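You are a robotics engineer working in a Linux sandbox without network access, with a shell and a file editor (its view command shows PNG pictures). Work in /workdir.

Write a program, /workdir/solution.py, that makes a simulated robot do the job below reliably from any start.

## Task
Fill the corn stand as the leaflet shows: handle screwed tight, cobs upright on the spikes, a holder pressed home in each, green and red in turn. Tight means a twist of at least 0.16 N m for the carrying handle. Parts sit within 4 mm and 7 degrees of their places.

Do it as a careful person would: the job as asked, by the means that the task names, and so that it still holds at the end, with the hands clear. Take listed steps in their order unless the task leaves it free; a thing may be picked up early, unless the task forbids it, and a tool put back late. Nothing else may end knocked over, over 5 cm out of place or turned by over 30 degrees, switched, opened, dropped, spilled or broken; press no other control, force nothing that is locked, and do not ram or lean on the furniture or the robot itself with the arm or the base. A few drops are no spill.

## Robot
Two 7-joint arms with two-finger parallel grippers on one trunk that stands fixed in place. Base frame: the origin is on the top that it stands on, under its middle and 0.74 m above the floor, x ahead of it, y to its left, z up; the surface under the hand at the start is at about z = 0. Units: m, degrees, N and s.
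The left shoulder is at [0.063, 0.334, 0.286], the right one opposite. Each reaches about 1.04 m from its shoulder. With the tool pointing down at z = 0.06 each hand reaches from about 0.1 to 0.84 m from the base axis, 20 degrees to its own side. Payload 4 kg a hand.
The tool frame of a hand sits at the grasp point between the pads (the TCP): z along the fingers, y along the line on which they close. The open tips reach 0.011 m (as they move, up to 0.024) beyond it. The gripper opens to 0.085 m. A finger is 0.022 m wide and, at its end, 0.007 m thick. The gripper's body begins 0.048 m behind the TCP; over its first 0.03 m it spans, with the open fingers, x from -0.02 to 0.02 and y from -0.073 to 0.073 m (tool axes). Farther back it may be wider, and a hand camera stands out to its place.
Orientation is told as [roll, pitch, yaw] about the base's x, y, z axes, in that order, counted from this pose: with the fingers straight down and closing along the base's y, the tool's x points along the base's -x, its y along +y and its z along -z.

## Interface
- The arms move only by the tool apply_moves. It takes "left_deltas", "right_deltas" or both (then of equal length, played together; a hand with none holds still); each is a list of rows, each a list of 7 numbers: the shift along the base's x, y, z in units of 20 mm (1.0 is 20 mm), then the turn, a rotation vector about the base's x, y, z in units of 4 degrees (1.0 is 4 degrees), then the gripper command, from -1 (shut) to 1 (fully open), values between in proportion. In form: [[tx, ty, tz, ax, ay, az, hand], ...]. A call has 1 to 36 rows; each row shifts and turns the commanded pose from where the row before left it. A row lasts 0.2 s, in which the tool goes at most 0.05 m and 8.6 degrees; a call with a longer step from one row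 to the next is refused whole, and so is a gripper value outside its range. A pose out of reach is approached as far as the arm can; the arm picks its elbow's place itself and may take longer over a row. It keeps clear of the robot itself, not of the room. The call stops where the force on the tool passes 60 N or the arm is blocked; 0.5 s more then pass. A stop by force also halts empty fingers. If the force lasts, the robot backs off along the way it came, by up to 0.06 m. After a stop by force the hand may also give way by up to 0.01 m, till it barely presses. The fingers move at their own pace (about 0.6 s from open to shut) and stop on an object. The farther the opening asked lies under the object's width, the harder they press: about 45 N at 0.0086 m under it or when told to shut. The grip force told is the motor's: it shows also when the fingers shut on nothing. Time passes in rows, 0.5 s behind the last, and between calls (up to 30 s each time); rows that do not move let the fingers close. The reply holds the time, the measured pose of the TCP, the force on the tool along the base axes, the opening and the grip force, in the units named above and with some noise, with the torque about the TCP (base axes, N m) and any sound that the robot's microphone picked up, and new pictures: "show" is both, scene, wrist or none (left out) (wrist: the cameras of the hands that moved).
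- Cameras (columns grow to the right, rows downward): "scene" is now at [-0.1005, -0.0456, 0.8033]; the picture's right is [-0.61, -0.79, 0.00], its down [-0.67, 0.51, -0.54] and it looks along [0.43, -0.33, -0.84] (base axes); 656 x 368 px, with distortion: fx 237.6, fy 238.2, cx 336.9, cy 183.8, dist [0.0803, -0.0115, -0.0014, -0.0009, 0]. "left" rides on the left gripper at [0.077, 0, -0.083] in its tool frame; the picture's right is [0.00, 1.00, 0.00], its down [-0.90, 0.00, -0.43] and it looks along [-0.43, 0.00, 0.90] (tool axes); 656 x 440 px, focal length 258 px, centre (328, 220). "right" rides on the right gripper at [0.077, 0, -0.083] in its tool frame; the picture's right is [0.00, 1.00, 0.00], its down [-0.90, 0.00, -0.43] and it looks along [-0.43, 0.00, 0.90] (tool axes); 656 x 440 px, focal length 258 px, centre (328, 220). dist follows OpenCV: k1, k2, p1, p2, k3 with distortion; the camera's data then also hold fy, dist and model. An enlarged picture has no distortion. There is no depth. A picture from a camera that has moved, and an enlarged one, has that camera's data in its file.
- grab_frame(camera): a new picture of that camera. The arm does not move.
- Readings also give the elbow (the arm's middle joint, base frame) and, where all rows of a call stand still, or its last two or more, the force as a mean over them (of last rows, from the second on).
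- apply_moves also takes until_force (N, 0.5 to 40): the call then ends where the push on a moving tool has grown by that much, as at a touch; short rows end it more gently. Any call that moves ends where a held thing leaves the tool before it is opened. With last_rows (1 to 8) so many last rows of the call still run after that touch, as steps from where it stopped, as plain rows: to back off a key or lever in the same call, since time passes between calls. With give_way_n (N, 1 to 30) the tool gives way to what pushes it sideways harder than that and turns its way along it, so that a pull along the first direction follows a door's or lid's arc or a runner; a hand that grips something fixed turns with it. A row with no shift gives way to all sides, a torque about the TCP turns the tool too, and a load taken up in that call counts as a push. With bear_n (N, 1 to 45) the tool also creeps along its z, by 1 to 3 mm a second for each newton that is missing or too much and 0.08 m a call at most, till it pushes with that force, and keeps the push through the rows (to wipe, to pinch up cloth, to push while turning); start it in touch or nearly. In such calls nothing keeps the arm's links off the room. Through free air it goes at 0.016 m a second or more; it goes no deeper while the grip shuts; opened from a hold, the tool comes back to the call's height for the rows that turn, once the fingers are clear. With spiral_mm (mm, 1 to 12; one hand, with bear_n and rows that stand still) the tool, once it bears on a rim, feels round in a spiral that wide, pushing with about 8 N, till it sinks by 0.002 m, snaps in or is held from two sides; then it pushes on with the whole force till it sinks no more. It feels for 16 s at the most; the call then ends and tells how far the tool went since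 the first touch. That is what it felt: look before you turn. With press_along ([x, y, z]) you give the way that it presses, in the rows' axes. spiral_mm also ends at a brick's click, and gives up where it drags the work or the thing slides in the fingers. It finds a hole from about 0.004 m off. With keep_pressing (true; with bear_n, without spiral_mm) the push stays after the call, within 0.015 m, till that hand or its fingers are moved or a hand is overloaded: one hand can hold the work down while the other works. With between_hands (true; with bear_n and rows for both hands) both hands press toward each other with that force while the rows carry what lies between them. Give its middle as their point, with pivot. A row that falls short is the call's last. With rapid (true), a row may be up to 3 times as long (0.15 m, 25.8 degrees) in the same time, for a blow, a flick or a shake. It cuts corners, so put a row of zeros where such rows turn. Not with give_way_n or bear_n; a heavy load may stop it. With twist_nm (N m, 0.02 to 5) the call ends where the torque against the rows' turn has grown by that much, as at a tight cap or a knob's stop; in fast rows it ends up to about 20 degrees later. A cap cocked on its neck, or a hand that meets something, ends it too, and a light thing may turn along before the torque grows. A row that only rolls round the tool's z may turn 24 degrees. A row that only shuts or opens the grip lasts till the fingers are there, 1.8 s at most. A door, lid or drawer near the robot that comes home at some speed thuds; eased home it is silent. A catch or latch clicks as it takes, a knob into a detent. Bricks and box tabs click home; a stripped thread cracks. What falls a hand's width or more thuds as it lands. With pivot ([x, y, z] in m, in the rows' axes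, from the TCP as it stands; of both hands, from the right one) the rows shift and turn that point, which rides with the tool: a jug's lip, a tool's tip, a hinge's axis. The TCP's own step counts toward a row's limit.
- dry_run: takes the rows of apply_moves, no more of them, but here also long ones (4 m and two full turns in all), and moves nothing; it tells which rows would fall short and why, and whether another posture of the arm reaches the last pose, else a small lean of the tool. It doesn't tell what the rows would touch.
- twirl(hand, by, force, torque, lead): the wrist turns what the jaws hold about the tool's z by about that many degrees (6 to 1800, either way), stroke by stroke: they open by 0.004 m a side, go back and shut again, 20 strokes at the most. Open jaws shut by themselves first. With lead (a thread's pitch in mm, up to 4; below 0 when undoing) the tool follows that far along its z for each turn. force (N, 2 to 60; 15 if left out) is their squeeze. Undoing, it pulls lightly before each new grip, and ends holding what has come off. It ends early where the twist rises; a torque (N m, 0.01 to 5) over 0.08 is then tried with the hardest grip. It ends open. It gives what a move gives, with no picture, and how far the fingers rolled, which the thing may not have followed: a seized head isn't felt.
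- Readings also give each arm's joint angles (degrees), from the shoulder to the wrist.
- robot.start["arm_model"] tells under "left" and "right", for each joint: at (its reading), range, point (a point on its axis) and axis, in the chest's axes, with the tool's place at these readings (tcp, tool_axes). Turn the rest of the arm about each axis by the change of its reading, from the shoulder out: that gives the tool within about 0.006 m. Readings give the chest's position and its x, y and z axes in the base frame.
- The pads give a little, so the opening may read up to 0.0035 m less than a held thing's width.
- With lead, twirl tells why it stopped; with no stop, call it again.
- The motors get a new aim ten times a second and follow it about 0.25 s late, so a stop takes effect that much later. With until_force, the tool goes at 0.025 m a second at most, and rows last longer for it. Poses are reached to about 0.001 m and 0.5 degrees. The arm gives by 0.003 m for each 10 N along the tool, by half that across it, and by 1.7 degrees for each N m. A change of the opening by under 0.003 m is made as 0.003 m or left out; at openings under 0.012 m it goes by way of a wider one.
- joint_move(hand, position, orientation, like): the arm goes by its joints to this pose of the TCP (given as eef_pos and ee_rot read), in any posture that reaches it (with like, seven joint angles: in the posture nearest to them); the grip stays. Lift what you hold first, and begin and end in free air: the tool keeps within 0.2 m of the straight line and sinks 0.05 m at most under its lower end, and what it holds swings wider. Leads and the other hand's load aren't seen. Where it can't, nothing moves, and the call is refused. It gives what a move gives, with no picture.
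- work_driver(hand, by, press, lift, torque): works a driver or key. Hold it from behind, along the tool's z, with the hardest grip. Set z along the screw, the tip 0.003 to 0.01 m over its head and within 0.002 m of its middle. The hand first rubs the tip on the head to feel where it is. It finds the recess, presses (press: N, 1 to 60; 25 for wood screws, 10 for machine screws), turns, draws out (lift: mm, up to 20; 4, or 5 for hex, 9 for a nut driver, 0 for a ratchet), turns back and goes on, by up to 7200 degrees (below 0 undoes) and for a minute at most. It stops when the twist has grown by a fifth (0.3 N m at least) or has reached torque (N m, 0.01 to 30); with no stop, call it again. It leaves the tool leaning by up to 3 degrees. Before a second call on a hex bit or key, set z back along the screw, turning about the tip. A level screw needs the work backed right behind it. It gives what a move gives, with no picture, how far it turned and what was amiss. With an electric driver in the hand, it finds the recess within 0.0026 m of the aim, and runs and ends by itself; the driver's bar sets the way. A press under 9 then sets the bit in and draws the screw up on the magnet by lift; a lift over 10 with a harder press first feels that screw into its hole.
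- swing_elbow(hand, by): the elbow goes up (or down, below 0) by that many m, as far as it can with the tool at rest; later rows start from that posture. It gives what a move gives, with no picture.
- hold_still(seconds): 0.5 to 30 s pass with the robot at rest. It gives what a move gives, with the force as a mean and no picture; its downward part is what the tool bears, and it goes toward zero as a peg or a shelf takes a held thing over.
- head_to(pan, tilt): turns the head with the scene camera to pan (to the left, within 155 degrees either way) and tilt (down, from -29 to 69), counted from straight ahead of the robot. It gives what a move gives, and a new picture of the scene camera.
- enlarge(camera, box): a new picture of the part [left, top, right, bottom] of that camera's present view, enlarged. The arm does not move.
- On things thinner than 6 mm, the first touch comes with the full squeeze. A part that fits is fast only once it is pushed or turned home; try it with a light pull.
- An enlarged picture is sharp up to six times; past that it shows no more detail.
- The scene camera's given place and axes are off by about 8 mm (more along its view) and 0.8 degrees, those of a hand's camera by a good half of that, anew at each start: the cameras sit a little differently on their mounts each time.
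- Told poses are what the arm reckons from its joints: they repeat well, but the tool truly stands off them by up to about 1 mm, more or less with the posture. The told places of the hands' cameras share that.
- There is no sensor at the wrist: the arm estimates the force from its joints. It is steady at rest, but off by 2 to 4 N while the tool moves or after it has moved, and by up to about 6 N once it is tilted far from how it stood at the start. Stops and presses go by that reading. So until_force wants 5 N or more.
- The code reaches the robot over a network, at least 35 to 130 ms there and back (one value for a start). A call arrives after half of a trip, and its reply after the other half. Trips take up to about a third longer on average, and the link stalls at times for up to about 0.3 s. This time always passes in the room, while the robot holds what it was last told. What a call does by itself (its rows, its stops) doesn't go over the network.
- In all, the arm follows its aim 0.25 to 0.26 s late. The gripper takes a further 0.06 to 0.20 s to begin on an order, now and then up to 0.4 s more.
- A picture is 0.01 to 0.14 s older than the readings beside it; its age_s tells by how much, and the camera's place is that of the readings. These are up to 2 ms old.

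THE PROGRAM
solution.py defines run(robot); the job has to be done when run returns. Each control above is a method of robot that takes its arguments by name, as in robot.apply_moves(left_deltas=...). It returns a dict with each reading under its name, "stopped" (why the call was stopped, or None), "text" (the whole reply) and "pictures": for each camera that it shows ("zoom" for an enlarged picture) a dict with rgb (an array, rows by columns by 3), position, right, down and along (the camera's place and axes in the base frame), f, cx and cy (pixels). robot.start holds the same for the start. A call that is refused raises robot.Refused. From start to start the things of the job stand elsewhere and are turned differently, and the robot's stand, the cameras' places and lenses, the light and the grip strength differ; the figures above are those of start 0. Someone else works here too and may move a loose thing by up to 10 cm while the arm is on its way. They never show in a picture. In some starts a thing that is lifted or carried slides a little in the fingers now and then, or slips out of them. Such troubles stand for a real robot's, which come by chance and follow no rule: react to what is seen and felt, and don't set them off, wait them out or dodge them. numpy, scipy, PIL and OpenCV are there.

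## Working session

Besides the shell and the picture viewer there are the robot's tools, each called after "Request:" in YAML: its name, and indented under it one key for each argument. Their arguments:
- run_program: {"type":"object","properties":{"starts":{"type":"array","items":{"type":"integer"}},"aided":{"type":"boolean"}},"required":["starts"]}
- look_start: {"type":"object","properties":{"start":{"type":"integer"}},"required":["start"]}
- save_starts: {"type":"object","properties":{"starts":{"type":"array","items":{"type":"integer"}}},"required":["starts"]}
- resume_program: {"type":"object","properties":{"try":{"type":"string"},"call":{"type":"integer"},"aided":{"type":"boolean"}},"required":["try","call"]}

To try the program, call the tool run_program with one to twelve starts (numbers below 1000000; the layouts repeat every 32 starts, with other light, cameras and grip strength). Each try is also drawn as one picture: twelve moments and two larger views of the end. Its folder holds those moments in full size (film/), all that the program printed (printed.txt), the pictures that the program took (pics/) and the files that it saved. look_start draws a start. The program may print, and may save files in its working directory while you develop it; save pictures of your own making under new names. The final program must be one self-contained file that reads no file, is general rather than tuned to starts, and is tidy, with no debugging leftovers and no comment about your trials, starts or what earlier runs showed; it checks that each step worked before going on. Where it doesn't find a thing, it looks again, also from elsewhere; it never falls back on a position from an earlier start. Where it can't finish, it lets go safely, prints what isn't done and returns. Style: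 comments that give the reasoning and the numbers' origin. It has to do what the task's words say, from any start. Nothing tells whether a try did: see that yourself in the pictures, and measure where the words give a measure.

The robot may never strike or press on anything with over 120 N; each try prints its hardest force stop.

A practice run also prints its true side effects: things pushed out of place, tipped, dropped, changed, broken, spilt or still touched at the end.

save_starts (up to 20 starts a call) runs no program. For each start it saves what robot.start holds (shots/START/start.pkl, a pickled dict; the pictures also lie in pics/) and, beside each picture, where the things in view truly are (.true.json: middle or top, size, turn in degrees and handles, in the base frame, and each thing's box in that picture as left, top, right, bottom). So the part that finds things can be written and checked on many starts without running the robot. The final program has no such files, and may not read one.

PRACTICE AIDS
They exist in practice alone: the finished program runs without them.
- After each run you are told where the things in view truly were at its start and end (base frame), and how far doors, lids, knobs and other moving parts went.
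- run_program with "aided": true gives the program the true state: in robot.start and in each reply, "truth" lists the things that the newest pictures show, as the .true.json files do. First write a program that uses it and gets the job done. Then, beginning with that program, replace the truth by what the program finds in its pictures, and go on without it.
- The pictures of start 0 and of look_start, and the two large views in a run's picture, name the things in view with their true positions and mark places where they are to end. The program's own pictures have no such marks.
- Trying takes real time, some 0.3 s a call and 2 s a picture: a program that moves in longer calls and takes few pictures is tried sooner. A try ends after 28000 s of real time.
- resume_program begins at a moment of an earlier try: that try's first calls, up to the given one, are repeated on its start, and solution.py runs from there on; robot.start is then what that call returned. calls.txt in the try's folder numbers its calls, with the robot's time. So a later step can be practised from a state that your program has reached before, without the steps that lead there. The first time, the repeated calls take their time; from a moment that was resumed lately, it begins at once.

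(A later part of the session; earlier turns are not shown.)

```bash
cd /workdir; cat src/a_head.py src/b_arm.py
```

```text
"""Fill the corn stand: screw in the handle, set eight cobs on the spikes, press a holder into each.

The right arm does all the work, seen through its own hand camera; the left one is parked.

1. Survey the top, calibrate the hand camera on the stand's spikes, and map the parts and what
   the arm must keep off (walls, leaflets, tray, block).
2. Move each part in the same way: look, plan grasp and seat together, look again from just over
   it, lift, measure how it sits in the fingers and where the seat is, press it in, look at the
   result. A part that is lost or has moved is searched for and taken again.
3. Holders lie on their sides. They are taken with the hand leaning one way and pressed in with
   it leaning the other way; one that lies awkwardly is first laid down on a free spot.

Units are m, degrees and N. A pose is a 4 x 4 matrix in the base frame.
"""
import itertools
from collections import namedtuple
from contextlib import suppress
from dataclasses import dataclass, replace
from functools import cached_property, lru_cache

import cv2
import numpy as np
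from scipy import ndimage
from scipy.optimize import differential_evolution, least_squares
from scipy.spatial.transform import Rotation

# ---------------------------------------------------------------------------------------------
# The kit. Its sizes are measured in enlarged pictures. Each part is a body of revolution, given
# as (radius, height over its foot); a holder's foot is the underside of its flange.
# ---------------------------------------------------------------------------------------------
HOLDER_SHAPE = ((0.0108, 0.0), (0.0108, 0.003), (0.0066, 0.005), (0.0078, 0.012),
                (0.0078, 0.029), (0.0035, 0.0343))
SHAPES = {
    "handle": ((0.011, 0.0), (0.011, 0.013), (0.006, 0.019), (0.006, 0.113), (0.009, 0.113),
               (0.0157, 0.121), (0.0157, 0.146), (0.009, 0.153)),
    "cob": ((0.0225, 0.0), (0.0198, 0.0667), (0.0122, 0.068)),
    "green": HOLDER_SHAPE,
    "red": HOLDER_SHAPE,
}
COLOURS = ("green", "red")
CORE_RADIUS, COB_HEIGHT = SHAPES["cob"][-1]     # the core is the pale disc round a cob's bore
PIN_LENGTH = 0.016
PLATE_TOP, RIM_INSIDE = 0.008, 0.1072
SPIKE_RING, SPIKE_TOP = 0.078, 0.039
HUB_TOP, THREAD_PITCH_MM = 0.016, 1.25          # the handle is screwed down onto the hub
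BLOCK_PEG = np.array([0.055, 0.0, 0.024])       # the handle waits on it; from the block's middle
BLOCK_HOLES = np.array([(x, 0.045 * y, 0.024) for x in (-0.01, -0.06) for y in np.arange(-1.5, 2)])
BELLY = {"handle": 0.1335, "cob": 0.034, "green": 0.017, "red": 0.017}  # middle of the body
LYING_SLOPE = {"handle": 2.0, "cob": -2.0, "green": -7.0, "red": -7.0}   # from foot to top

# The larger things are rectangles of these half sizes, grown by a radius, with the heights of
# their edges and floors. A leaflet stands at 60 degrees, hence its slant.
Form = namedtuple("Form", "half radius height floor slant", defaults=[0.0])
FORMS = {
    "stand": Form((0.0, 0.0), 0.110, 0.014, PLATE_TOP),
    "tray": Form((0.110, 0.082), 0.025, 0.014, 0.004),
    "block": Form((0.085, 0.095), 0.0, 0.024, 0.024),
    "leaflet": Form((0.001, 0.210), 0.0, 0.260, 0.0, slant=0.577),
}

EX, EY, UP = np.eye(3)
STILL = np.zeros(3)
TOOL_DOWN = np.diag([-1.0, 1.0, -1.0])      # the tool's axes at roll = pitch = yaw = 0


class Trouble(Exception):
    """A step did not work; the caller looks again and retries."""


class Rethink(Trouble):
    """A closer look has spoilt the plan, but nothing was touched and the map is sound."""


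def needed(result, what):
    if not result:
        raise Trouble("found no " + what)
    return result


# ---------------------------------------------------------------------------------------------
# Geometry
# ---------------------------------------------------------------------------------------------
def norm(v):
    return np.linalg.norm(v, axis=-1)


def unit(v):
    return v / np.maximum(norm(v), 1e-12)[..., None]


def heading(degrees):
    a = np.radians(degrees)
    return np.stack([np.cos(a), np.sin(a), np.zeros_like(a)], axis=-1)


def bearing(v):
    return np.degrees(np.arctan2(v[..., 1], v[..., 0]))


def wrap(degrees, period=360.0):
    return (degrees + period / 2) % period - period / 2


def angle_between(a, b):
    return np.degrees(np.arccos(np.clip(a @ b, -1.0, 1.0)))


def turn(axis, degrees):
    return cv2.Rodrigues(np.asarray(axis, float) * np.radians(degrees))[0]


def at_height(point, z):
    return np.array([point[0], point[1], z])


def make_pose(rotation, position):
    pose = np.eye(4)
    pose[:3, :3], pose[:3, 3] = rotation, position
    return pose


def turn_about(point, rotation, shift):
    """The motion that turns things about a point and shifts them."""
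    return make_pose(rotation, point + shift - rotation @ point)


def transform(pose, points):
    return points @ pose[:3, :3].T + pose[:3, 3]


def shifted(pose, offset):
    return make_pose(pose[:3, :3], pose[:3, 3] + offset)


def difference(a, b):
    """The shift and the rotation vector (degrees) that lead from pose a to pose b."""
    rotation = Rotation.from_matrix(b[:3, :3] @ a[:3, :3].T)
    return b[:3, 3] - a[:3, 3], rotation.as_rotvec(degrees=True)


def leaning(camera_side, lean=0.0):
    """Tool axes with the camera toward that bearing and the fingers swung up toward it by lean."""
    return turn(UP, camera_side + 180.0) @ turn(EY, lean) @ TOOL_DOWN


def square_to(axis):
    """Two directions that are square to an axis and to each other."""
    u = unit(np.cross(axis, EX if abs(axis[0]) < 0.7 else EY))
    return np.array([u, np.cross(axis, u)])


def rings(shape, foot, axis, count=24):
    """Points round each circle of a body of revolution: (circles, count, 3)."""
    spokes = heading(np.arange(count) * 360.0 / count)[:, :2] @ square_to(axis)
    return np.array([foot + height * axis + radius * spokes for radius, height in shape])


@dataclass(eq=False)
class Part:
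    kind: str
    foot: np.ndarray
    axis: np.ndarray            # from the foot to the top
    match: float = 0.0          # how well its outline fitted the picture, 0 to 1
    examined: bool = False      # whether it was seen from close by, and from several sides

    @property
    def shape(self):
        return SHAPES[self.kind]

    @property
    def top(self):
        return self.foot + self.shape[-1][1] * self.axis

    @property
    def middle(self):
        return (self.foot + self.top) / 2

    @property
    def belly(self):
        return self.foot + BELLY[self.kind] * self.axis

    @property
    def lowest(self):
        return self.surface()[..., 2].min()

    @property
    def nose(self):
        """The end that meets the seat first."""
        return self.foot - (PIN_LENGTH if self.kind in COLOURS else 0.0) * self.axis

    @property
    def radius(self):
        return max(radius for radius, _ in self.shape)

    @property
    def upright(self):
        return self.axis[2] > 0.8

    def moved(self, pose):
        return replace(self, foot=transform(pose, self.foot), axis=pose[:3, :3] @ self.axis)

    def either_way(self):
        """The part and, if it lies, the one turned end for end that may be mistaken for it."""
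        turned = self.moved(turn_about(self.belly, turn(UP, 180), np.zeros(3)))
        return [self] if self.upright else [self, turned]

    def surface(self):
        return rings(self.shape, self.foot, self.axis)

    def points(self):
        radii, heights = np.transpose(self.shape)
        levels = np.linspace(0.0, heights[-1], 8)
        shape = zip(np.interp(levels, heights, radii), levels)
        return np.vstack([rings(shape, self.foot, self.axis, 12).reshape(-1, 3), self.nose])

    def prism(self):
        span = self.top - self.nose
        height = max(self.top[2], self.foot[2]) + self.radius * norm(self.axis[:2])
        return prism((self.top + self.nose) / 2, height, self.radius,
                     (norm(span[:2]) / 2, 0.0), bearing(span))


@dataclass(eq=False)
class Slab:
    """The stand, the cobs' tray, the handle's block or a leaflet."""
    kind: str
    pose: np.ndarray
    match: float = 0.0

    @property
    def middle(self):
        return self.pose[:3, 3]

    def moved(self, pose):
        return replace(self, pose=pose @ self.pose)

    def surface(self):
        form = FORMS[self.kind]
        spokes = heading(np.arange(1.5, 360.0, 3.0))
        edge = np.sign(spokes) * (*form.half, 0.0) + form.radius * spokes
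        return transform(self.pose, np.array([edge, edge + form.height * (UP + form.slant * EX)]))

    def prisms(self):
        """Its floor, and its rim of 4 mm."""
        form, yaw = FORMS[self.kind], bearing(self.pose[:3, 0])
        return [prism(self.middle, form.floor, form.radius, form.half, yaw),
                prism(self.middle, form.height, form.radius, form.half, yaw, wall=0.004)]

    def covers(self, point):
        return footprint_distance(self.prisms()[0], point).item() < 0


def resting(kind, point, floor, direction=None):
    """A part on a floor with its belly over a point: upright, or lying toward a direction."""
    if direction is None:
        return Part(kind, at_height(point, floor), UP)
    axis = turn(np.cross(heading(direction), UP), LYING_SLOPE[kind]) @ heading(direction)
    return Part(kind, at_height(point - BELLY[kind] * axis, floor + SHAPES[kind][0][0]), axis)


# An obstacle that stands on the top: a rectangle grown by a radius, up to a height. It leans along
# its first axis by slant for each unit of height, and is hollow behind its wall.
Prism = namedtuple("Prism", "x y cos sin half_u half_v radius slant wall height")


def prism(centre, height, radius=0.0, half=(0.0, 0.0), yaw=0.0, slant=0.0, wall=np.inf):
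    return Prism(*centre[:2], *heading(yaw)[:2], *half, radius, slant, wall, height)


def footprint_distance(prisms, points):
    """Signed level distance of each point from each prism's outline: (prisms, points)."""
    x, y, cos, sin, half_u, half_v, radius, slant, wall, _ = np.atleast_2d(prisms).T[:, :, None]
    px, py, pz = np.reshape(points, (-1, 3)).T
    u = np.abs((px - x) * cos + (py - y) * sin - slant * pz) - half_u
    v = np.abs((py - y) * cos - (px - x) * sin) - half_v
    outside = corner_distance(u, v) - radius
    return np.maximum(outside, -outside - wall)


def prism_distance(prisms, points):
    """Signed distance of each point from each prism: (prisms, points)."""
    above = np.reshape(points, (-1, 3))[:, 2] - np.atleast_2d(prisms)[:, -1:]
    return corner_distance(footprint_distance(prisms, points), above)


def corner_distance(u, v):
    """Signed distance from the quadrant in which u and v are both negative."""
    outside = np.sqrt(np.maximum(u, 0) ** 2 + np.maximum(v, 0) ** 2)
    return outside + np.minimum(np.maximum(u, v), 0)


# ---------------------------------------------------------------------------------------------
# The hand and the arm
# ---------------------------------------------------------------------------------------------
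FULLY_OPEN = 0.085
PAD_HALF = 0.011
CAMERA_AT = np.array([0.077, 0.0, -0.083])      # nominal, in the tool frame


def tip_reach(opening):
    """How far the tips reach past the TCP: they ride on 57.5 mm links, 11 mm when fully open."""
    return np.sqrt(0.0575 ** 2 - (opening / 2 - 0.0055) ** 2) - 0.033


def hand_solids(opening):
    """The hand as convex solids in the tool frame, measured in side views of the other hand.

    Each solid lies between two rectangles, given as (x from, x to, y from, y to, z).
    """
    gap, tip = opening / 2, tip_reach(opening)

    def box(x0, x1, y0, y1, z0, z1):
        return (x0, x1, y0, y1, z0), (x0, x1, y0, y1, z1)

    finger = [
        box(-PAD_HALF, PAD_HALF, gap, gap + 0.007, tip, tip - 0.038),
        box(-PAD_HALF, PAD_HALF, gap + 0.002, gap + 0.0135, tip - 0.005, tip - 0.040),
        box(-0.0145, 0.0145, gap + 0.001, gap + 0.032, tip - 0.040, tip - 0.058),
        ((-0.02, 0.02, gap + 0.001, gap + 0.015, tip - 0.044), (-0.02, 0.02, 0.006, 0.02, -0.08)),
        ((-0.016, 0.016, gap + 0.015, gap + 0.034, tip - 0.044),
         (-0.018, 0.018, 0.048, 0.066 + gap / 6, -0.065)),
        box(-0.018, 0.018, 0.040, 0.066 + gap / 6, -0.065, -0.092),
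    ]
    mirrored = [tuple((x0, x1, -y1, -y0, z) for x0, x1, y0, y1, z in solid) for solid in finger]
    return finger + mirrored + [
        ((-0.02, 0.02, -0.022, 0.022, -0.047), (-0.02, 0.02, -0.048, 0.048, -0.080)),  # palm
        box(-0.056, -0.030, -0.020, 0.020, -0.077, -0.117),     # box on the back of the hand
        box(0.062, 0.099, -0.015, 0.015, -0.079, -0.116),       # camera
        box(0.035, 0.081, -0.047, 0.047, -0.137, -0.161),       # ledge over the camera
    ]


def solid_points(solid, spacing):
    """Points on the surface of one of the hand's solids."""
    near, far = np.array(solid)
    sizes = near[1] - near[0], near[3] - near[2], near[4] - far[4]
    steps = [np.linspace(0, 1, int(np.ceil(size / spacing)) + 1) for size in sizes]
    grid = np.array(list(itertools.product(*steps)))
    u, v, w = grid[((grid == 0) | (grid == 1)).any(axis=1)].T
    x0, x1, y0, y1, z = (near + w[:, None] * (far - near)).T
    return np.stack([x0 + u * (x1 - x0), y0 + v * (y1 - y0), z], axis=1)


@lru_cache(maxsize=None)
def hand_points(opening_mm):
    """The hand's surface. No part fits between the points, nor, at the fingertips, a rim."""
    solids = [solid_points(solid, 0.0045 if solid[0][1] == PAD_HALF else 0.012)
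              for solid in hand_solids(opening_mm / 1000)]
    barrel = [(0.039, -back) for back in np.arange(0.095, 0.25, 0.02)]
    return np.vstack(solids + [rings(barrel, np.zeros(3), UP, 16).reshape(-1, 3)])


def swept(opening, width):
    """Points that the ends of the pads pass as they shut from an opening on a width."""
    x, side, gap, back = np.meshgrid(np.linspace(-PAD_HALF, PAD_HALF, 6), (-1, 1),
                                     np.linspace(width, opening, 6), (0.0, 0.005, 0.01))
    return np.stack([x, side * gap / 2, tip_reach(gap) - back], axis=-1).reshape(-1, 3)


class Kinematics:
    """The right arm with its elbow straight up: a turret, two links and a ball wrist.

    The joints' sideways offsets cancel to about 1 mm, which is ample for choosing postures.
    """

    def __init__(self, start):
        model = start["arm_model"]["right"]
        points, axes = np.array(model["point"]), np.array(model["axis"])
        self.shoulder = at_height(points[0], points[1][2]) + start["chest position"]
        self.upper = abs((points[3] - points[1]) @ axes[2])
        self.fore = abs((points[5] - points[3]) @ axes[4])
        self.hand = abs((model["tcp"] - points[5]) @ axes[6])
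        # Keep off the stops: the arm's own choice of elbow differs by a few degrees.
        margin = np.array([10.0, 5.0, 0.0, 3.0, 10.0, 5.0, 10.0])
        self.low, self.high = np.transpose(model["range"]) + [margin, -margin]
        self.low[3] = 20.0      # a straighter elbow follows a line badly

    def forward(self, q):
        """The tool's pose, the elbow and the wrist at these joint angles."""
        upper = turn(UP, q[0]) @ turn(EY, q[1])
        fore = upper @ turn(UP, -q[2]) @ turn(EY, q[3])
        tool = fore @ turn(UP, -q[4]) @ turn(EY, q[5]) @ turn(UP, 180.0 - q[6])
        elbow = self.shoulder + self.upper * upper[:, 2]
        wrist = elbow + self.fore * fore[:, 2]
        return make_pose(tool, wrist + self.hand * tool[:, 2]), elbow, wrist

    def track(self, start, goal):
        """Points that the TCP passes while the joints turn evenly from one posture to another."""
        return np.array([self.forward(q)[0][:3, 3] for q in np.linspace(start, goal, 9)])

    def postures(self, pose):
        """The joint angles that reach a pose: at most two, with the wrist bent either way."""
        wrist = pose[:3, 3] - self.hand * pose[:3, 2] - self.shoulder
        cos = (wrist @ wrist - self.upper ** 2 - self.fore ** 2) / (2 * self.upper * self.fore)
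        if abs(cos) >= 1:
            return []
        bend = np.arccos(cos)
        inner = np.arctan2(self.fore * np.sin(bend), self.upper + self.fore * cos)
        pan = bearing(wrist)
        lift, bend = np.degrees([np.arctan2(norm(wrist[:2]), wrist[2]) - inner, bend])
        rest = (turn(UP, pan) @ turn(EY, lift + bend)).T @ pose[:3, :3]
        roll, pitch = -bearing(rest[:, 2]), angle_between(rest[:, 2], UP)
        spin = bearing(rest[2])
        both = wrap(np.array([[pan, lift, 0.0, bend, roll, pitch, spin],
                              [pan, lift, 0.0, bend, roll + 180, -pitch, spin + 180]]))
        return [q for q in both if self.spare(q) >= 0]

    def spare(self, q):
        """By how many degrees the nearest joint keeps off its limit."""
        return np.minimum(q - self.low, self.high - q).min()

    def continued(self, q, pose):
        """The posture in which a short straight move from q to the pose ends, or None."""
        for other in self.postures(pose):
            if np.abs(other - q).max() < 50:
                return other
        return None


class Arm:
    """Motion commands for one hand. It keeps the commanded pose, since rows add to that."""

    def __init__(self, robot, side):
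        self.robot, self.side = robot, side
        self.reading = robot.start
        self.aim = self.pose
        self.jaws = self.opening
        self.snapped = False    # whether a push fit was heard to go home

    @property
    def pose(self):
        angles = Rotation.from_euler("xyz", self.reading[self.side + "_ee_rot"], degrees=True)
        return make_pose(angles.as_matrix() @ TOOL_DOWN, self.reading[self.side + "_eef_pos"])

    @property
    def joints(self):
        return np.array(self.reading[self.side + "_joint angles"])

    @property
    def opening(self):
        return self.reading[self.side + "_opening"]

    @property
    def force(self):
        return np.array(self.reading[self.side + "_ft_force"])

    def rows(self, shift, spin, count, **options):
        """Play equal rows that make up a shift and a turn; gives why they stopped, if they did."""
        grip = np.clip(2 * self.jaws / FULLY_OPEN - 1, -1, 1)
        row = [float(v) for v in (*(shift / count / 0.02), *(spin / count / 4), grip)]
        self.reading = self.robot.apply_moves(**{self.side + "_deltas": [row] * count}, **options)
        self.snapped |= "snap" in self.reading["text"]
        return self.reading["stopped"]

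    def line(self, goal, step=0.03, **options):
        """Go straight to a pose, by step a row; gives why the arm stopped short, if it did."""
        shift, spin = difference(self.aim, goal)
        count = int(np.clip(np.ceil(max(norm(shift) / step, norm(spin) / 8.0)), 1, 36))
        stopped = self.rows(shift, spin, count, **options)
        if not stopped:
            self.aim = goal
        elif "row's line" in stopped:
            way = unit(shift)
            self.aim = shifted(goal, way * (difference(goal, self.pose)[0] @ way))
        else:
            self.aim = self.pose
        return stopped

    def grip(self, opening):
        self.jaws = opening
        self.rows(STILL, STILL, 1)

    def swing(self, goal, posture):
        """Go to a pose by the joints; gives why the arm stopped short, if it did."""
        # A hair's turn keeps a level tool off the pole of the roll, pitch, yaw angles.
        angles = Rotation.from_matrix(goal[:3, :3] @ turn(EY, 1e-3) @ TOOL_DOWN)
        self.reading = self.robot.joint_move(
            hand=self.side, position=goal[:3, 3].tolist(),
            orientation=angles.as_euler("xyz", degrees=True).tolist(), like=posture.tolist())
        self.aim = self.pose if self.reading["stopped"] else goal
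        return self.reading["stopped"]
```

```bash
cd /workdir; cat src/f_job.py | head -290
```

```text
# ---------------------------------------------------------------------------------------------
# The job
# ---------------------------------------------------------------------------------------------
HANDLE_SEAT = ("handle", 0)
COB_SEATS = [("cob", spike) for spike in range(8)]
HOLDER_SEATS = [(COLOURS[spike % 2], spike) for spike in range(8)]
ALL_SEATS = [HANDLE_SEAT, *COB_SEATS, *HOLDER_SEATS]

EMPTY = 0.008       # an opening under half the width of the thinnest part
TOUCH = 9.0         # N: about twice the error of the force reading while the tool moves
TWIST = 0.26        # N m: the 0.16 asked for, with room for the error of that reading
# N, rising till a snap is heard: push fits take up to 45, but too much only slides the pads.
PUSHES = {"handle": [6], "cob": [20], "green": range(15, 46, 6), "red": range(15, 46, 6)}
# A part that is stopped higher over its place than this has missed the bore: the stud, the spike
# and the pin stand 11, 31 and 16 mm high.
MISSED = {"handle": 0.008, "cob": 0.028, "green": 0.013, "red": 0.013}


def around(thing, margin):
    """Points that frame a thing with a level margin."""
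    return np.array([thing.surface() + margin * way for way in (EX, EY, -EX, -EY)])


class Job:
    def __init__(self, robot):
        self.robot = robot
        self.arm = Arm(robot, "right")
        self.kinematics = Kinematics(robot.start)
        self.room = Room(self.kinematics.shoulder)
        self.planner = Planner(self.kinematics, self.room)
        self.camera = Camera()
        self.first_view = self.view_of(robot.start["pictures"]["right"])
        self.calibrated = False
        self.fast = set()       # the seats whose parts were made fast and then seen there
        self.held = None        # the part in the fingers, in the tool frame
        self.origin = None      # that part as it was before it was taken
        self.grasp = None       # and the stop at which it was
        self.unloaded = 0.0     # what the upward force read in free air before the last descent

    # ---- Moving ------------------------------------------------------------------------------
    def check_hold(self, stopped=None):
        if self.held and ("left the tool" in (stopped or "") or self.arm.opening < EMPTY):
            kind, self.held = self.held.kind, None
            raise Trouble(f"the {kind} part slipped out of the fingers")

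    def check_arrival(self, stopped, within=0.004):
        self.check_hold(stopped)
        if stopped or norm(difference(self.arm.aim, self.arm.pose)[0]) > within:
            self.arm.aim = self.arm.pose
            raise Trouble(stopped or "the arm fell short")

    def is_over(self, stop, rise=RISE):
        """Whether only a small correction is left to the pose over a stop."""
        shift, _ = difference(self.arm.aim, shifted(stop.pose, rise * UP))
        return norm(shift) < 0.02 and np.abs(stop.posture - self.arm.joints).max() < 20

    def swing(self, start, posture, goal=None):
        """Go from one posture to the next by the joints; goal is the exact pose, if needed."""
        goal = self.kinematics.forward(posture)[0] if goal is None else goal
        try:
            self.check_arrival(self.arm.swing(goal, posture), 0.02)
        except self.robot.Refused:
            # It may refuse to pass the straight wrist. That stretch is narrowed down to a line.
            if np.abs(posture - start).max() < 12:
                self.check_arrival(self.arm.line(goal, 0.015), 0.02)
            else:
                self.swing(start, (start + posture) / 2)
                self.swing((start + posture) / 2, posture, goal)

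    def travel(self, stop, rise=RISE):
        """Go to the pose over a stop."""
        goal, start = shifted(stop.pose, rise * UP), self.arm.joints
        if self.is_over(stop, rise):
            return self.check_arrival(self.arm.line(goal))
        for posture in self.planner.route(start, stop.posture, self.arm.opening, self.held)[:-1]:
            self.swing(start, posture)
            start = posture
        self.swing(start, stop.posture, goal)
        self.check_arrival(None)

    def lower(self, goal):
        """Go down to a pose, slowly at the end; gives how far over it a touch ended the move."""
        def touches():
            # The force reading can jump in free air, but hardly twice at one height or thrice.
            return len(stops) > 2 or len(stops) == 2 and stops[0] - stops[1] < 0.003

        stops, self.unloaded = [], self.arm.force[2]
        for pose, step in ((shifted(goal, 0.02 * UP), 0.005), (goal, 0.002)):
            while pose[2, 3] < self.arm.aim[2, 3] and not touches():
                stopped = self.arm.line(pose, step, until_force=TOUCH)
                self.check_hold(stopped)
                if stopped:
                    stops.append(self.arm.pose[2, 3])
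        return self.arm.pose[2, 3] - goal[2, 3]

    def rise(self, height=RISE):
        self.check_arrival(self.arm.line(shifted(self.arm.aim, height * UP), 0.012), 0.02)

    def press(self, forces):
        """Push straight down with these forces, then ease off till the hand barely presses."""
        for force in forces:
            if not self.arm.snapped:
                self.arm.rows(STILL, STILL, 6, bear_n=force, press_along=[0, 0, -1])
        for _ in range(5):
            load = self.arm.force[2] - self.unloaded
            if load < 6:
                break
            # The arm gives by 0.15 to 0.3 mm for each newton, so this never turns into a pull.
            self.arm.rows(0.00015 * load * UP, STILL, 2)
        self.arm.aim = self.arm.pose

    def let_go(self, opening):
        self.held = None
        self.arm.grip(opening)
        self.rise()

    def park_left_arm(self):
        """Fold the left arm over its own base, above everything on the top and out of the way."""
        left = Arm(self.robot, "left")
        base = self.kinematics.shoulder * [1, -1, 0]
        rotation, position = left.aim[:3, :3], left.aim[:3, 3]
        swung = turn(UP, 20 - bearing(position - base)) @ rotation
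        for goal in (make_pose(rotation, at_height(position, 0.38)),
                     make_pose(swung, at_height(base + 0.36 * heading(20), 0.38))):
            if left.line(goal, 0.045) or norm(difference(goal, left.pose)[0]) > 0.05:
                raise Trouble("the left arm is not out of the way")

    # ---- Looking -----------------------------------------------------------------------------
    def view_of(self, picture):
        return View(self.camera, picture, self.arm.pose, self.arm.opening)

    def look(self, points=None):
        """A picture of the hand camera: whole, or enlarged to these points."""
        if points is None:
            return self.view_of(self.robot.grab_frame(camera="right")["pictures"]["right"])
        # The camera rides on the tool, so any earlier view tells where in the picture a point is.
        first = self.first_view
        pixels = first.project(transform(first.tool @ np.linalg.inv(self.arm.pose),
                                         points.reshape(-1, 3)))
        box = np.clip([pixels.min(axis=0) - 12, pixels.max(axis=0) + 12], 0, first.size[::-1])
        reply = self.robot.enlarge(camera="right", box=box.astype(int).ravel().tolist())
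        return self.view_of(reply["pictures"]["zoom"])

    def survey(self):
        """Pictures of the whole top from an arc over it; each repeat is from other places."""
        self.arm.grip(FULLY_OPEN)
        repeat = self.planner.failures
        sides = np.array([50, 20, -10, -40, -65, -90]) + 11 * (repeat % 2)
        radius = (0.46, 0.46, 0.54, 0.36)[repeat % 4]
        places = list(zip(sides, itertools.cycle((10, 25))))
        views = []
        for side, lean in places[::1 if self.arm.joints[0] > -20 else -1]:
            rotation = leaning(side, lean)
            eye = at_height(self.kinematics.shoulder + radius * heading(side), 0.5)
            place = Stop(make_pose(rotation, eye - rotation @ CAMERA_AT), FULLY_OPEN, 0.0)
            stop = self.planner.choose([place], self.room.obstacles(), HANGING, 0.0)
            if stop:
                self.travel(stop, 0.0)
                views.append(self.look())
        return views

    def map_room(self):
        """Find everything anew. The first time, the camera has to be calibrated for it."""
        views = self.survey()
        if not self.calibrated:
            self.camera.balance(views)
            self.room.map_furniture(views)
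            self.room.loose = [self.room.waiting_handle()]      # it stands high enough to be hit
            self.calibrate_camera(views)
        self.room.map_furniture(views)
        self.inspect_stand()
        self.room.loose = []
        for kind in SHAPES:
            self.map_parts(views, kind)

    def map_parts(self, views, kind):
        """Map as many loose parts of a kind as there are empty seats for them."""
        count = sum(seat[0] == kind and seat not in self.room.filled for seat in ALL_SEATS)
        candidates = self.room.find(views, kind)[:count + 3] if count else []
        while count and candidates:
            part = candidates.pop(0)
            if part.match < SURE or kind == "handle" and not part.upright:
                part = self.examine(part)
            if seen(part) and self.room.admits(views, part, self.room.loose):
                self.room.add(part)
                count -= 1

    def calibrate_camera(self, survey):
        """View the stand from all round; near views tell the camera's place, far ones its turn."""
        stand, close = self.room.stand, []
        outward = bearing(stand.middle - self.kinematics.shoulder)
        for side, slant, nearest in ((-110, 15, 0.26), (-50, -10, 0.26), (0, 20, 0.38),
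                                     (50, -10, 0.26), (110, 15, 0.26)):
            sides = outward + side + np.array([0, -15, 15])
            stops = (self.planner.viewpoint(stand.middle, self.arm.joints, None, sides, slant,
                                            nearest + more) for more in (0.0, 0.05, 0.1, 0.15))
            stop = next(filter(None, stops), None)
            if stop:
                self.travel(stop, 0.0)
                close.append(self.look(stand.surface()))
        farthest = max(needed(close, "view of the stand"), key=lambda view: view.eye[2])
        local = fit([farthest], stand, 0.03, shifts=(EX, EY, UP))
        yaw = wrap(bearing(self.room.align_stand(farthest, local).pose[:3, 0]), 45)
        stand = replace(stand, pose=make_pose(turn(UP, yaw), stand.middle))
        # The second round finds the spikes that the first one took for hidden by the fingers.
        for _ in range(2):
            self.camera.mount, stand, miss = calibrate(
                close + self.room.showing(survey, stand.middle), stand)
            for view in close + survey:
                view.forget()
        if miss > 0.0008:
            self.camera.mount = np.eye(4)
            raise Trouble("the views of the stand disagree")
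        self.room.slabs["stand"], self.calibrated = stand, True

    def inspect_stand(self):
        """Measure the stand from straight above; gives that view."""
        for _ in range(3):
            stand = self.room.stand
            stop = self.planner.viewpoint(stand.middle, self.arm.joints, self.held)
            self.travel(needed(stop, "view of the stand"), 0.0)
            view = self.look(around(stand, 0.015))
            if self.room.measure_stand(view):
                return view
            self.room.place_slab([self.look()], "stand")
        raise Trouble("the stand doesn't show")

    def review(self, *seats, within=0.003):
        """Look whether seats are filled, and map them so; gives the empty ones."""
        others = [seat for seat in self.room.filled if seat not in seats]
        self.room.filled = others + list(seats)     # till that is known, the arm keeps off them
        view = self.inspect_stand()
        empty = [seat for seat in seats if not self.room.shows_filled(view, seat, within)]
        self.room.filled = others + [seat for seat in seats if seat not in empty]
        return empty

    def look_again(self, part):
        """Measure a loose part from just over it."""
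        view = self.look(around(part, 0.02))
        if part.kind == "handle" and part.upright:
            # Its knob has the block's colour from here, so this view only tells that it is there.
            found = replace(part, match=fit([view], part, 0.002).match)
        elif part.examined:
            found = best_fit([view], [part], 0.004)
        else:
            found = best_fit([view], part.either_way(), 0.009)
        if not part.examined and (found.match < SURE or self.planner.failures > 1):
            found = self.examine(part)
        if not seen(found):
            raise Trouble(f"the {part.kind} part is not where it was seen")
        self.room.loose[self.room.loose.index(part)] = found
        return found

    def measure_held(self, hanging=False):
        """See how the part sits in the fingers.

        It can slide and swivel only along the pads; hanging from them untouched, it can only sink.
        """
        part = self.held.moved(self.arm.pose)
        view = self.look(around(part, 0.012))
        across = view.tool[:3, 1]
        # One view hardly tells distance, so it is fitted along one line only. A long part that was
        # taken upright slides along its axis; the others are seen nearly from their tops.
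        slide = unit(np.cross(across, part.middle - view.eye))
        if self.origin.upright and part.kind not in COLOURS:
            slide = part.axis
        pads = transform(view.tool, (tip_reach(view.opening) - 0.015) * UP)
        found = fit([view], part, 0.009, [slide], [] if hanging else [across], pivot=pads)
        # Unless it has slid, where it was gripped tells its place better than this one view does.
        moved = part.nose - found.nose
        if seen(found) and (moved[2] if hanging else norm(moved)) > 0.002:
            self.held = found.moved(np.linalg.inv(view.tool))

    def stand_in_place(self):
        """Whether the stand shows where it is mapped, as far as it can be seen from here."""
        pairs = self.room.landmarks(self.look(around(self.room.stand, 0.03)))
        return np.sum(norm(pairs[:, 0] - pairs[:, 1]) < 0.0025) > len(pairs) / 2

    def examine(self, part):
        """Measure a doubtful part in enlarged pictures from three sides; it may be propped up."""
        views = []
        for way in (0, 120, 240):
            # To the picture's left and right, neither its edge nor the fingers cut the part off.
            stop = self.planner.viewpoint(part.middle - 0.09 * heading(way), self.arm.joints, None,
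                                          way + np.array([-120, -90, -60, 60, 90, 120]))
            if stop:
                self.travel(stop, 0.0)
                views.append(self.look(around(part, 0.03)))
        views = self.room.showing(views, part.middle)
        if len(views) < 2:
```

```bash
cd /workdir; cat src/f_job.py | tail -n +291
```

```text
            return replace(part, examined=True)
        guesses = [part]
        if part.kind != "handle":
            guesses += self.room.guesses(views[0], views[0].project(part.belly), part.kind)
        return replace(best_fit(views, guesses, 0.012, propped=True), examined=True)

    # ---- Handling ----------------------------------------------------------------------------
    def take_hold(self, grasp):
        self.arm.jaws = grasp.opening
        self.travel(grasp)
        if self.lower(grasp.pose) > 0.002:
            raise Trouble("the hand met something on its way down")
        self.arm.grip(0.0)
        if self.arm.opening < EMPTY:
            raise Trouble("the fingers shut on nothing")

    def seize(self, part, plan):
        """Grip a part as plan says for it; gives the part as it was seen last, and the grasp."""
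        grasp = needed(plan(part), "grasp")
        for _ in range(3):
            self.arm.grip(grasp.opening)
            self.travel(grasp)
            part = self.look_again(part)
            grasp = plan(part)
            if not grasp:
                raise Rethink(f"the {part.kind} part can't be taken as planned")
            if self.is_over(grasp):
                break
        self.take_hold(grasp)
        return part, grasp

    def pick(self, part, plan):
        part, self.grasp = self.seize(part, plan)
        held = part.moved(np.linalg.inv(self.arm.pose))
        if abs(held.axis[1]) < END_TO_END:
            flat = np.array([1, 0, 1])      # the pads have centred it and turned it square to them
            held = replace(held, foot=held.foot * flat, axis=unit(held.axis * flat))
        self.origin, self.held = part, held
        self.room.loose.remove(part)
        self.rise()

    def put_down(self, stop):
        self.travel(stop)
        self.lower(stop.pose)
        self.let_go(stop.opening)

    def plan_shifting(self, part):
        return self.planner.shifting(part, self.arm.joints)

    def shift(self, part):
        """Put a part on a free spot: upright if it can stand there, else lying."""
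        def plan_upright(part):
            return self.planner.take(part, spot, self.arm.joints)

        spot = needed(self.room.free_spots(part), "free spot")[0]
        if part.kind not in COLOURS and plan_upright(part):
            self.pick(part, plan_upright)
            self.carry_over(spot)
            self.measure_held(self.origin.upright)
            self.put_down(self.carry_over(spot))
            self.room.loose.append(resting(part.kind, spot, 0.0))
        else:
            self.pick(part, self.plan_shifting)
            stop = self.planner.lay_down(self.origin, self.grasp, self.arm.joints)
            self.put_down(needed(stop, "free spot"))
            laid = self.origin.moved(stop.pose @ np.linalg.inv(self.grasp.pose))
            direction = None if laid.upright else bearing(laid.axis)
            self.room.loose.append(resting(part.kind, laid.belly, 0.0, direction))

    def fetch(self, seat):
        """Take up the handiest part for a seat, by way of a free spot where that is safer."""
        def plan(part):
            if part.upright or kind != "handle":
                return self.planner.take(part, self.room.seated(seat).foot, self.arm.joints)

        def cheapest(parts, plan):
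            return min(((cost_of(plan(part)), part) for part in parts), key=lambda pair: pair[0])

        kind, least = seat[0], self.planner.difficulty(seat)
        for shifts in range(4):
            parts = needed([part for part in self.room.loose if part.kind == kind], kind + " part")
            direct, part = cheapest(parts, plan)
            if direct <= least + DETOUR or shifts and direct < np.inf or shifts == 3:
                break
            detour, other = cheapest(parts, self.plan_shifting)
            if direct == detour == np.inf:      # all are hemmed in, so a neighbour has to go
                neighbours = needed(self.room.neighbours(parts), "grasp")
                _, other = cheapest(neighbours, self.plan_shifting)
            elif direct <= least + DETOUR + detour:
                break
            self.shift(other)
        self.pick(part, plan)
        self.check_width(kind)

    def check_width(self, kind):
        if abs(self.arm.opening - WIDTH[kind]) > 0.004:
            raise Trouble(f"the {kind} part sits askew in the fingers")

    def carry_over(self, foot):
        """Bring the held part upright over a place; gives the hand's stop for setting it there."""
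        stop = self.planner.set_down(self.held, foot, self.arm.joints, self.room.obstacles())
        self.travel(needed(stop, "way to set the part down"))
        return stop

    def insert(self, seat):
        """Carry the held part over its seat and lower it into the mouth; gives the hand's stop."""
        def go_over():
            return self.carry_over(self.room.seated(seat).foot)

        kind = seat[0]
        for attempt in range(3):
            stop = go_over()
            if attempt or not self.stand_in_place():
                self.inspect_stand()
                stop = go_over()
            # A cob that was taken from above finds its spike without this, from 5 mm off.
            hanging = not attempt and kind not in COLOURS and self.origin.upright
            if not (hanging and kind == "cob"):
                self.measure_held(hanging)
                stop = go_over()
            if self.lower(stop.pose) < MISSED[kind]:
                self.held = None
                return stop
            self.rise(stop.pose[2, 3] + RISE - self.arm.aim[2, 3])
        raise Trouble(f"the {kind} part doesn't go into its seat")

    def screw_tight(self):
        """Turn the handle till the twist is there. Its thread is about four turns long."""
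        for _ in range(5):
            self.arm.reading = self.robot.twirl(hand="right", by=720, force=30, torque=TWIST,
                                                lead=THREAD_PITCH_MM)
            self.arm.aim, self.arm.jaws = self.arm.pose, self.arm.opening
            if "torque asked" in self.arm.reading["text"]:
                return
            if self.arm.opening < EMPTY:
                break
        raise Trouble("the handle doesn't get tight")

    # ---- The steps ---------------------------------------------------------------------------
    def fill(self, seat):
        """Bring a part of the right kind into a seat, make it fast, and see that it is there."""
        kind, again = seat[0], seat in self.room.filled
        self.fast.discard(seat)
        self.arm.snapped = False
        if again:
            # An attempt that was broken off has left the part there, but maybe 12 mm proud.
            self.room.filled.remove(seat)
            part = self.room.seated(seat).moved(shifted(np.eye(4), 0.006 * UP))
            stop = self.planner.choose(seating_grasps(part), self.room.obstacles(), self.arm.joints)
            self.arm.grip(needed(stop, "grasp").opening)
            self.take_hold(stop)
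            self.check_width(kind)
        else:
            for part in list(self.room.loose):
                if self.planner.hems_in(seat, part):
                    self.shift(part)
            self.fetch(seat)
            stop = self.insert(seat)
        self.press(PUSHES[kind])
        if kind == "handle":
            self.screw_tight()
        self.let_go(stop.opening)
        if kind in COLOURS and not (self.arm.snapped or again):
            raise Trouble(f"the {kind} holder didn't snap home")
        if self.review(seat):
            raise Trouble(f"the {kind} part doesn't show in its seat")
        self.fast.add(seat)

    def free_holders(self):
        """Work loose the holders that are stuck in the block, which a plain lift would take along.

        Each little lift draws the pin out by 2 or 3 mm, till the holder falls over.
        """
        def plan(part):
            # The block may shift under the holder, so the fingers open wide.
            grasps = [grasp._replace(opening=0.04) for grasp in seating_grasps(part)]
            return part.upright and self.planner.choose(grasps, self.room.obstacles(part),
                                                        self.arm.joints)

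        for part in list(filter(self.room.is_stuck, self.room.loose)):
            home = part.foot
            for _ in range(10):
                part, grasp = self.seize(part, plan)
                self.arm.line(shifted(self.arm.aim, at_height(home - part.foot, 0.004)), 0.001)
                self.arm.rows(STILL, STILL, 8)
                self.let_go(grasp.opening)

    def back_off(self):
        """Get the hand clear and empty; what it still holds goes back where it was taken."""
        if not self.held:
            self.arm.grip(max(self.arm.jaws, min(self.arm.opening + 0.008, FULLY_OPEN)))
        self.arm.line(shifted(self.arm.aim, np.clip(0.3 - self.arm.aim[2, 3], 0, RISE) * UP), 0.012)
        if self.held and self.arm.opening > EMPTY:
            upright = self.origin.upright and self.planner.set_down(
                self.held, self.origin.foot, self.arm.joints, self.room.obstacles(self.origin))
            self.put_down(upright or self.grasp)
        self.held = None

    def persist(self, step, *seats):
        """Do a step; after any trouble, back off, look anew from other places and try again."""
        disturbed = False
        for self.planner.failures in range(10):
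            try:
                if disturbed:
                    self.back_off()
                    if self.calibrated:
                        self.review(*seats, within=0.006)   # a part that stands proud shows aside
                if disturbed or not self.calibrated:
                    self.map_room()
                return step(*seats)
            except (Trouble, self.robot.Refused) as trouble:
                print("Trouble:", trouble)
                disturbed = not isinstance(trouble, Rethink)
        raise Trouble("a step has failed ten times")

    def work(self):
        self.park_left_arm()
        self.persist(self.fill, HANDLE_SEAT)
        self.persist(self.free_holders)     # now, since one that falls among cobs is out of reach
        for seats in (COB_SEATS, HOLDER_SEATS):
            for seat in self.planner.order(seats):
                self.persist(self.fill, seat)
        # A holder that shows in its place vouches for the cob under it.
        for seat in self.review(HANDLE_SEAT, *HOLDER_SEATS):
            self.persist(self.fill, seat)

    def give_up(self):
        """End with the hand empty and clear; a part that can't go back is set down where it is."""
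        with suppress(Trouble, self.robot.Refused):
            self.back_off()
        with suppress(Trouble, self.robot.Refused):
            if self.held:
                self.lower(shifted(self.arm.aim, -self.held.moved(self.arm.aim).lowest * UP))
                self.let_go(min(self.arm.opening + 0.01, FULLY_OPEN))


def run(robot):
    job = Job(robot)
    try:
        job.work()
        print("Done: the handle is tight, and all cobs and holders show in their places.")
    except (Trouble, robot.Refused) as trouble:
        job.give_up()
        missing = [kind if kind == "handle" else f"{kind} part on spike {spike + 1}"
                   for kind, spike in ALL_SEATS if (kind, spike) not in job.fast]
        print(f"Stopped, as {trouble}. Not done:", ", ".join(missing) or "the last check")
```

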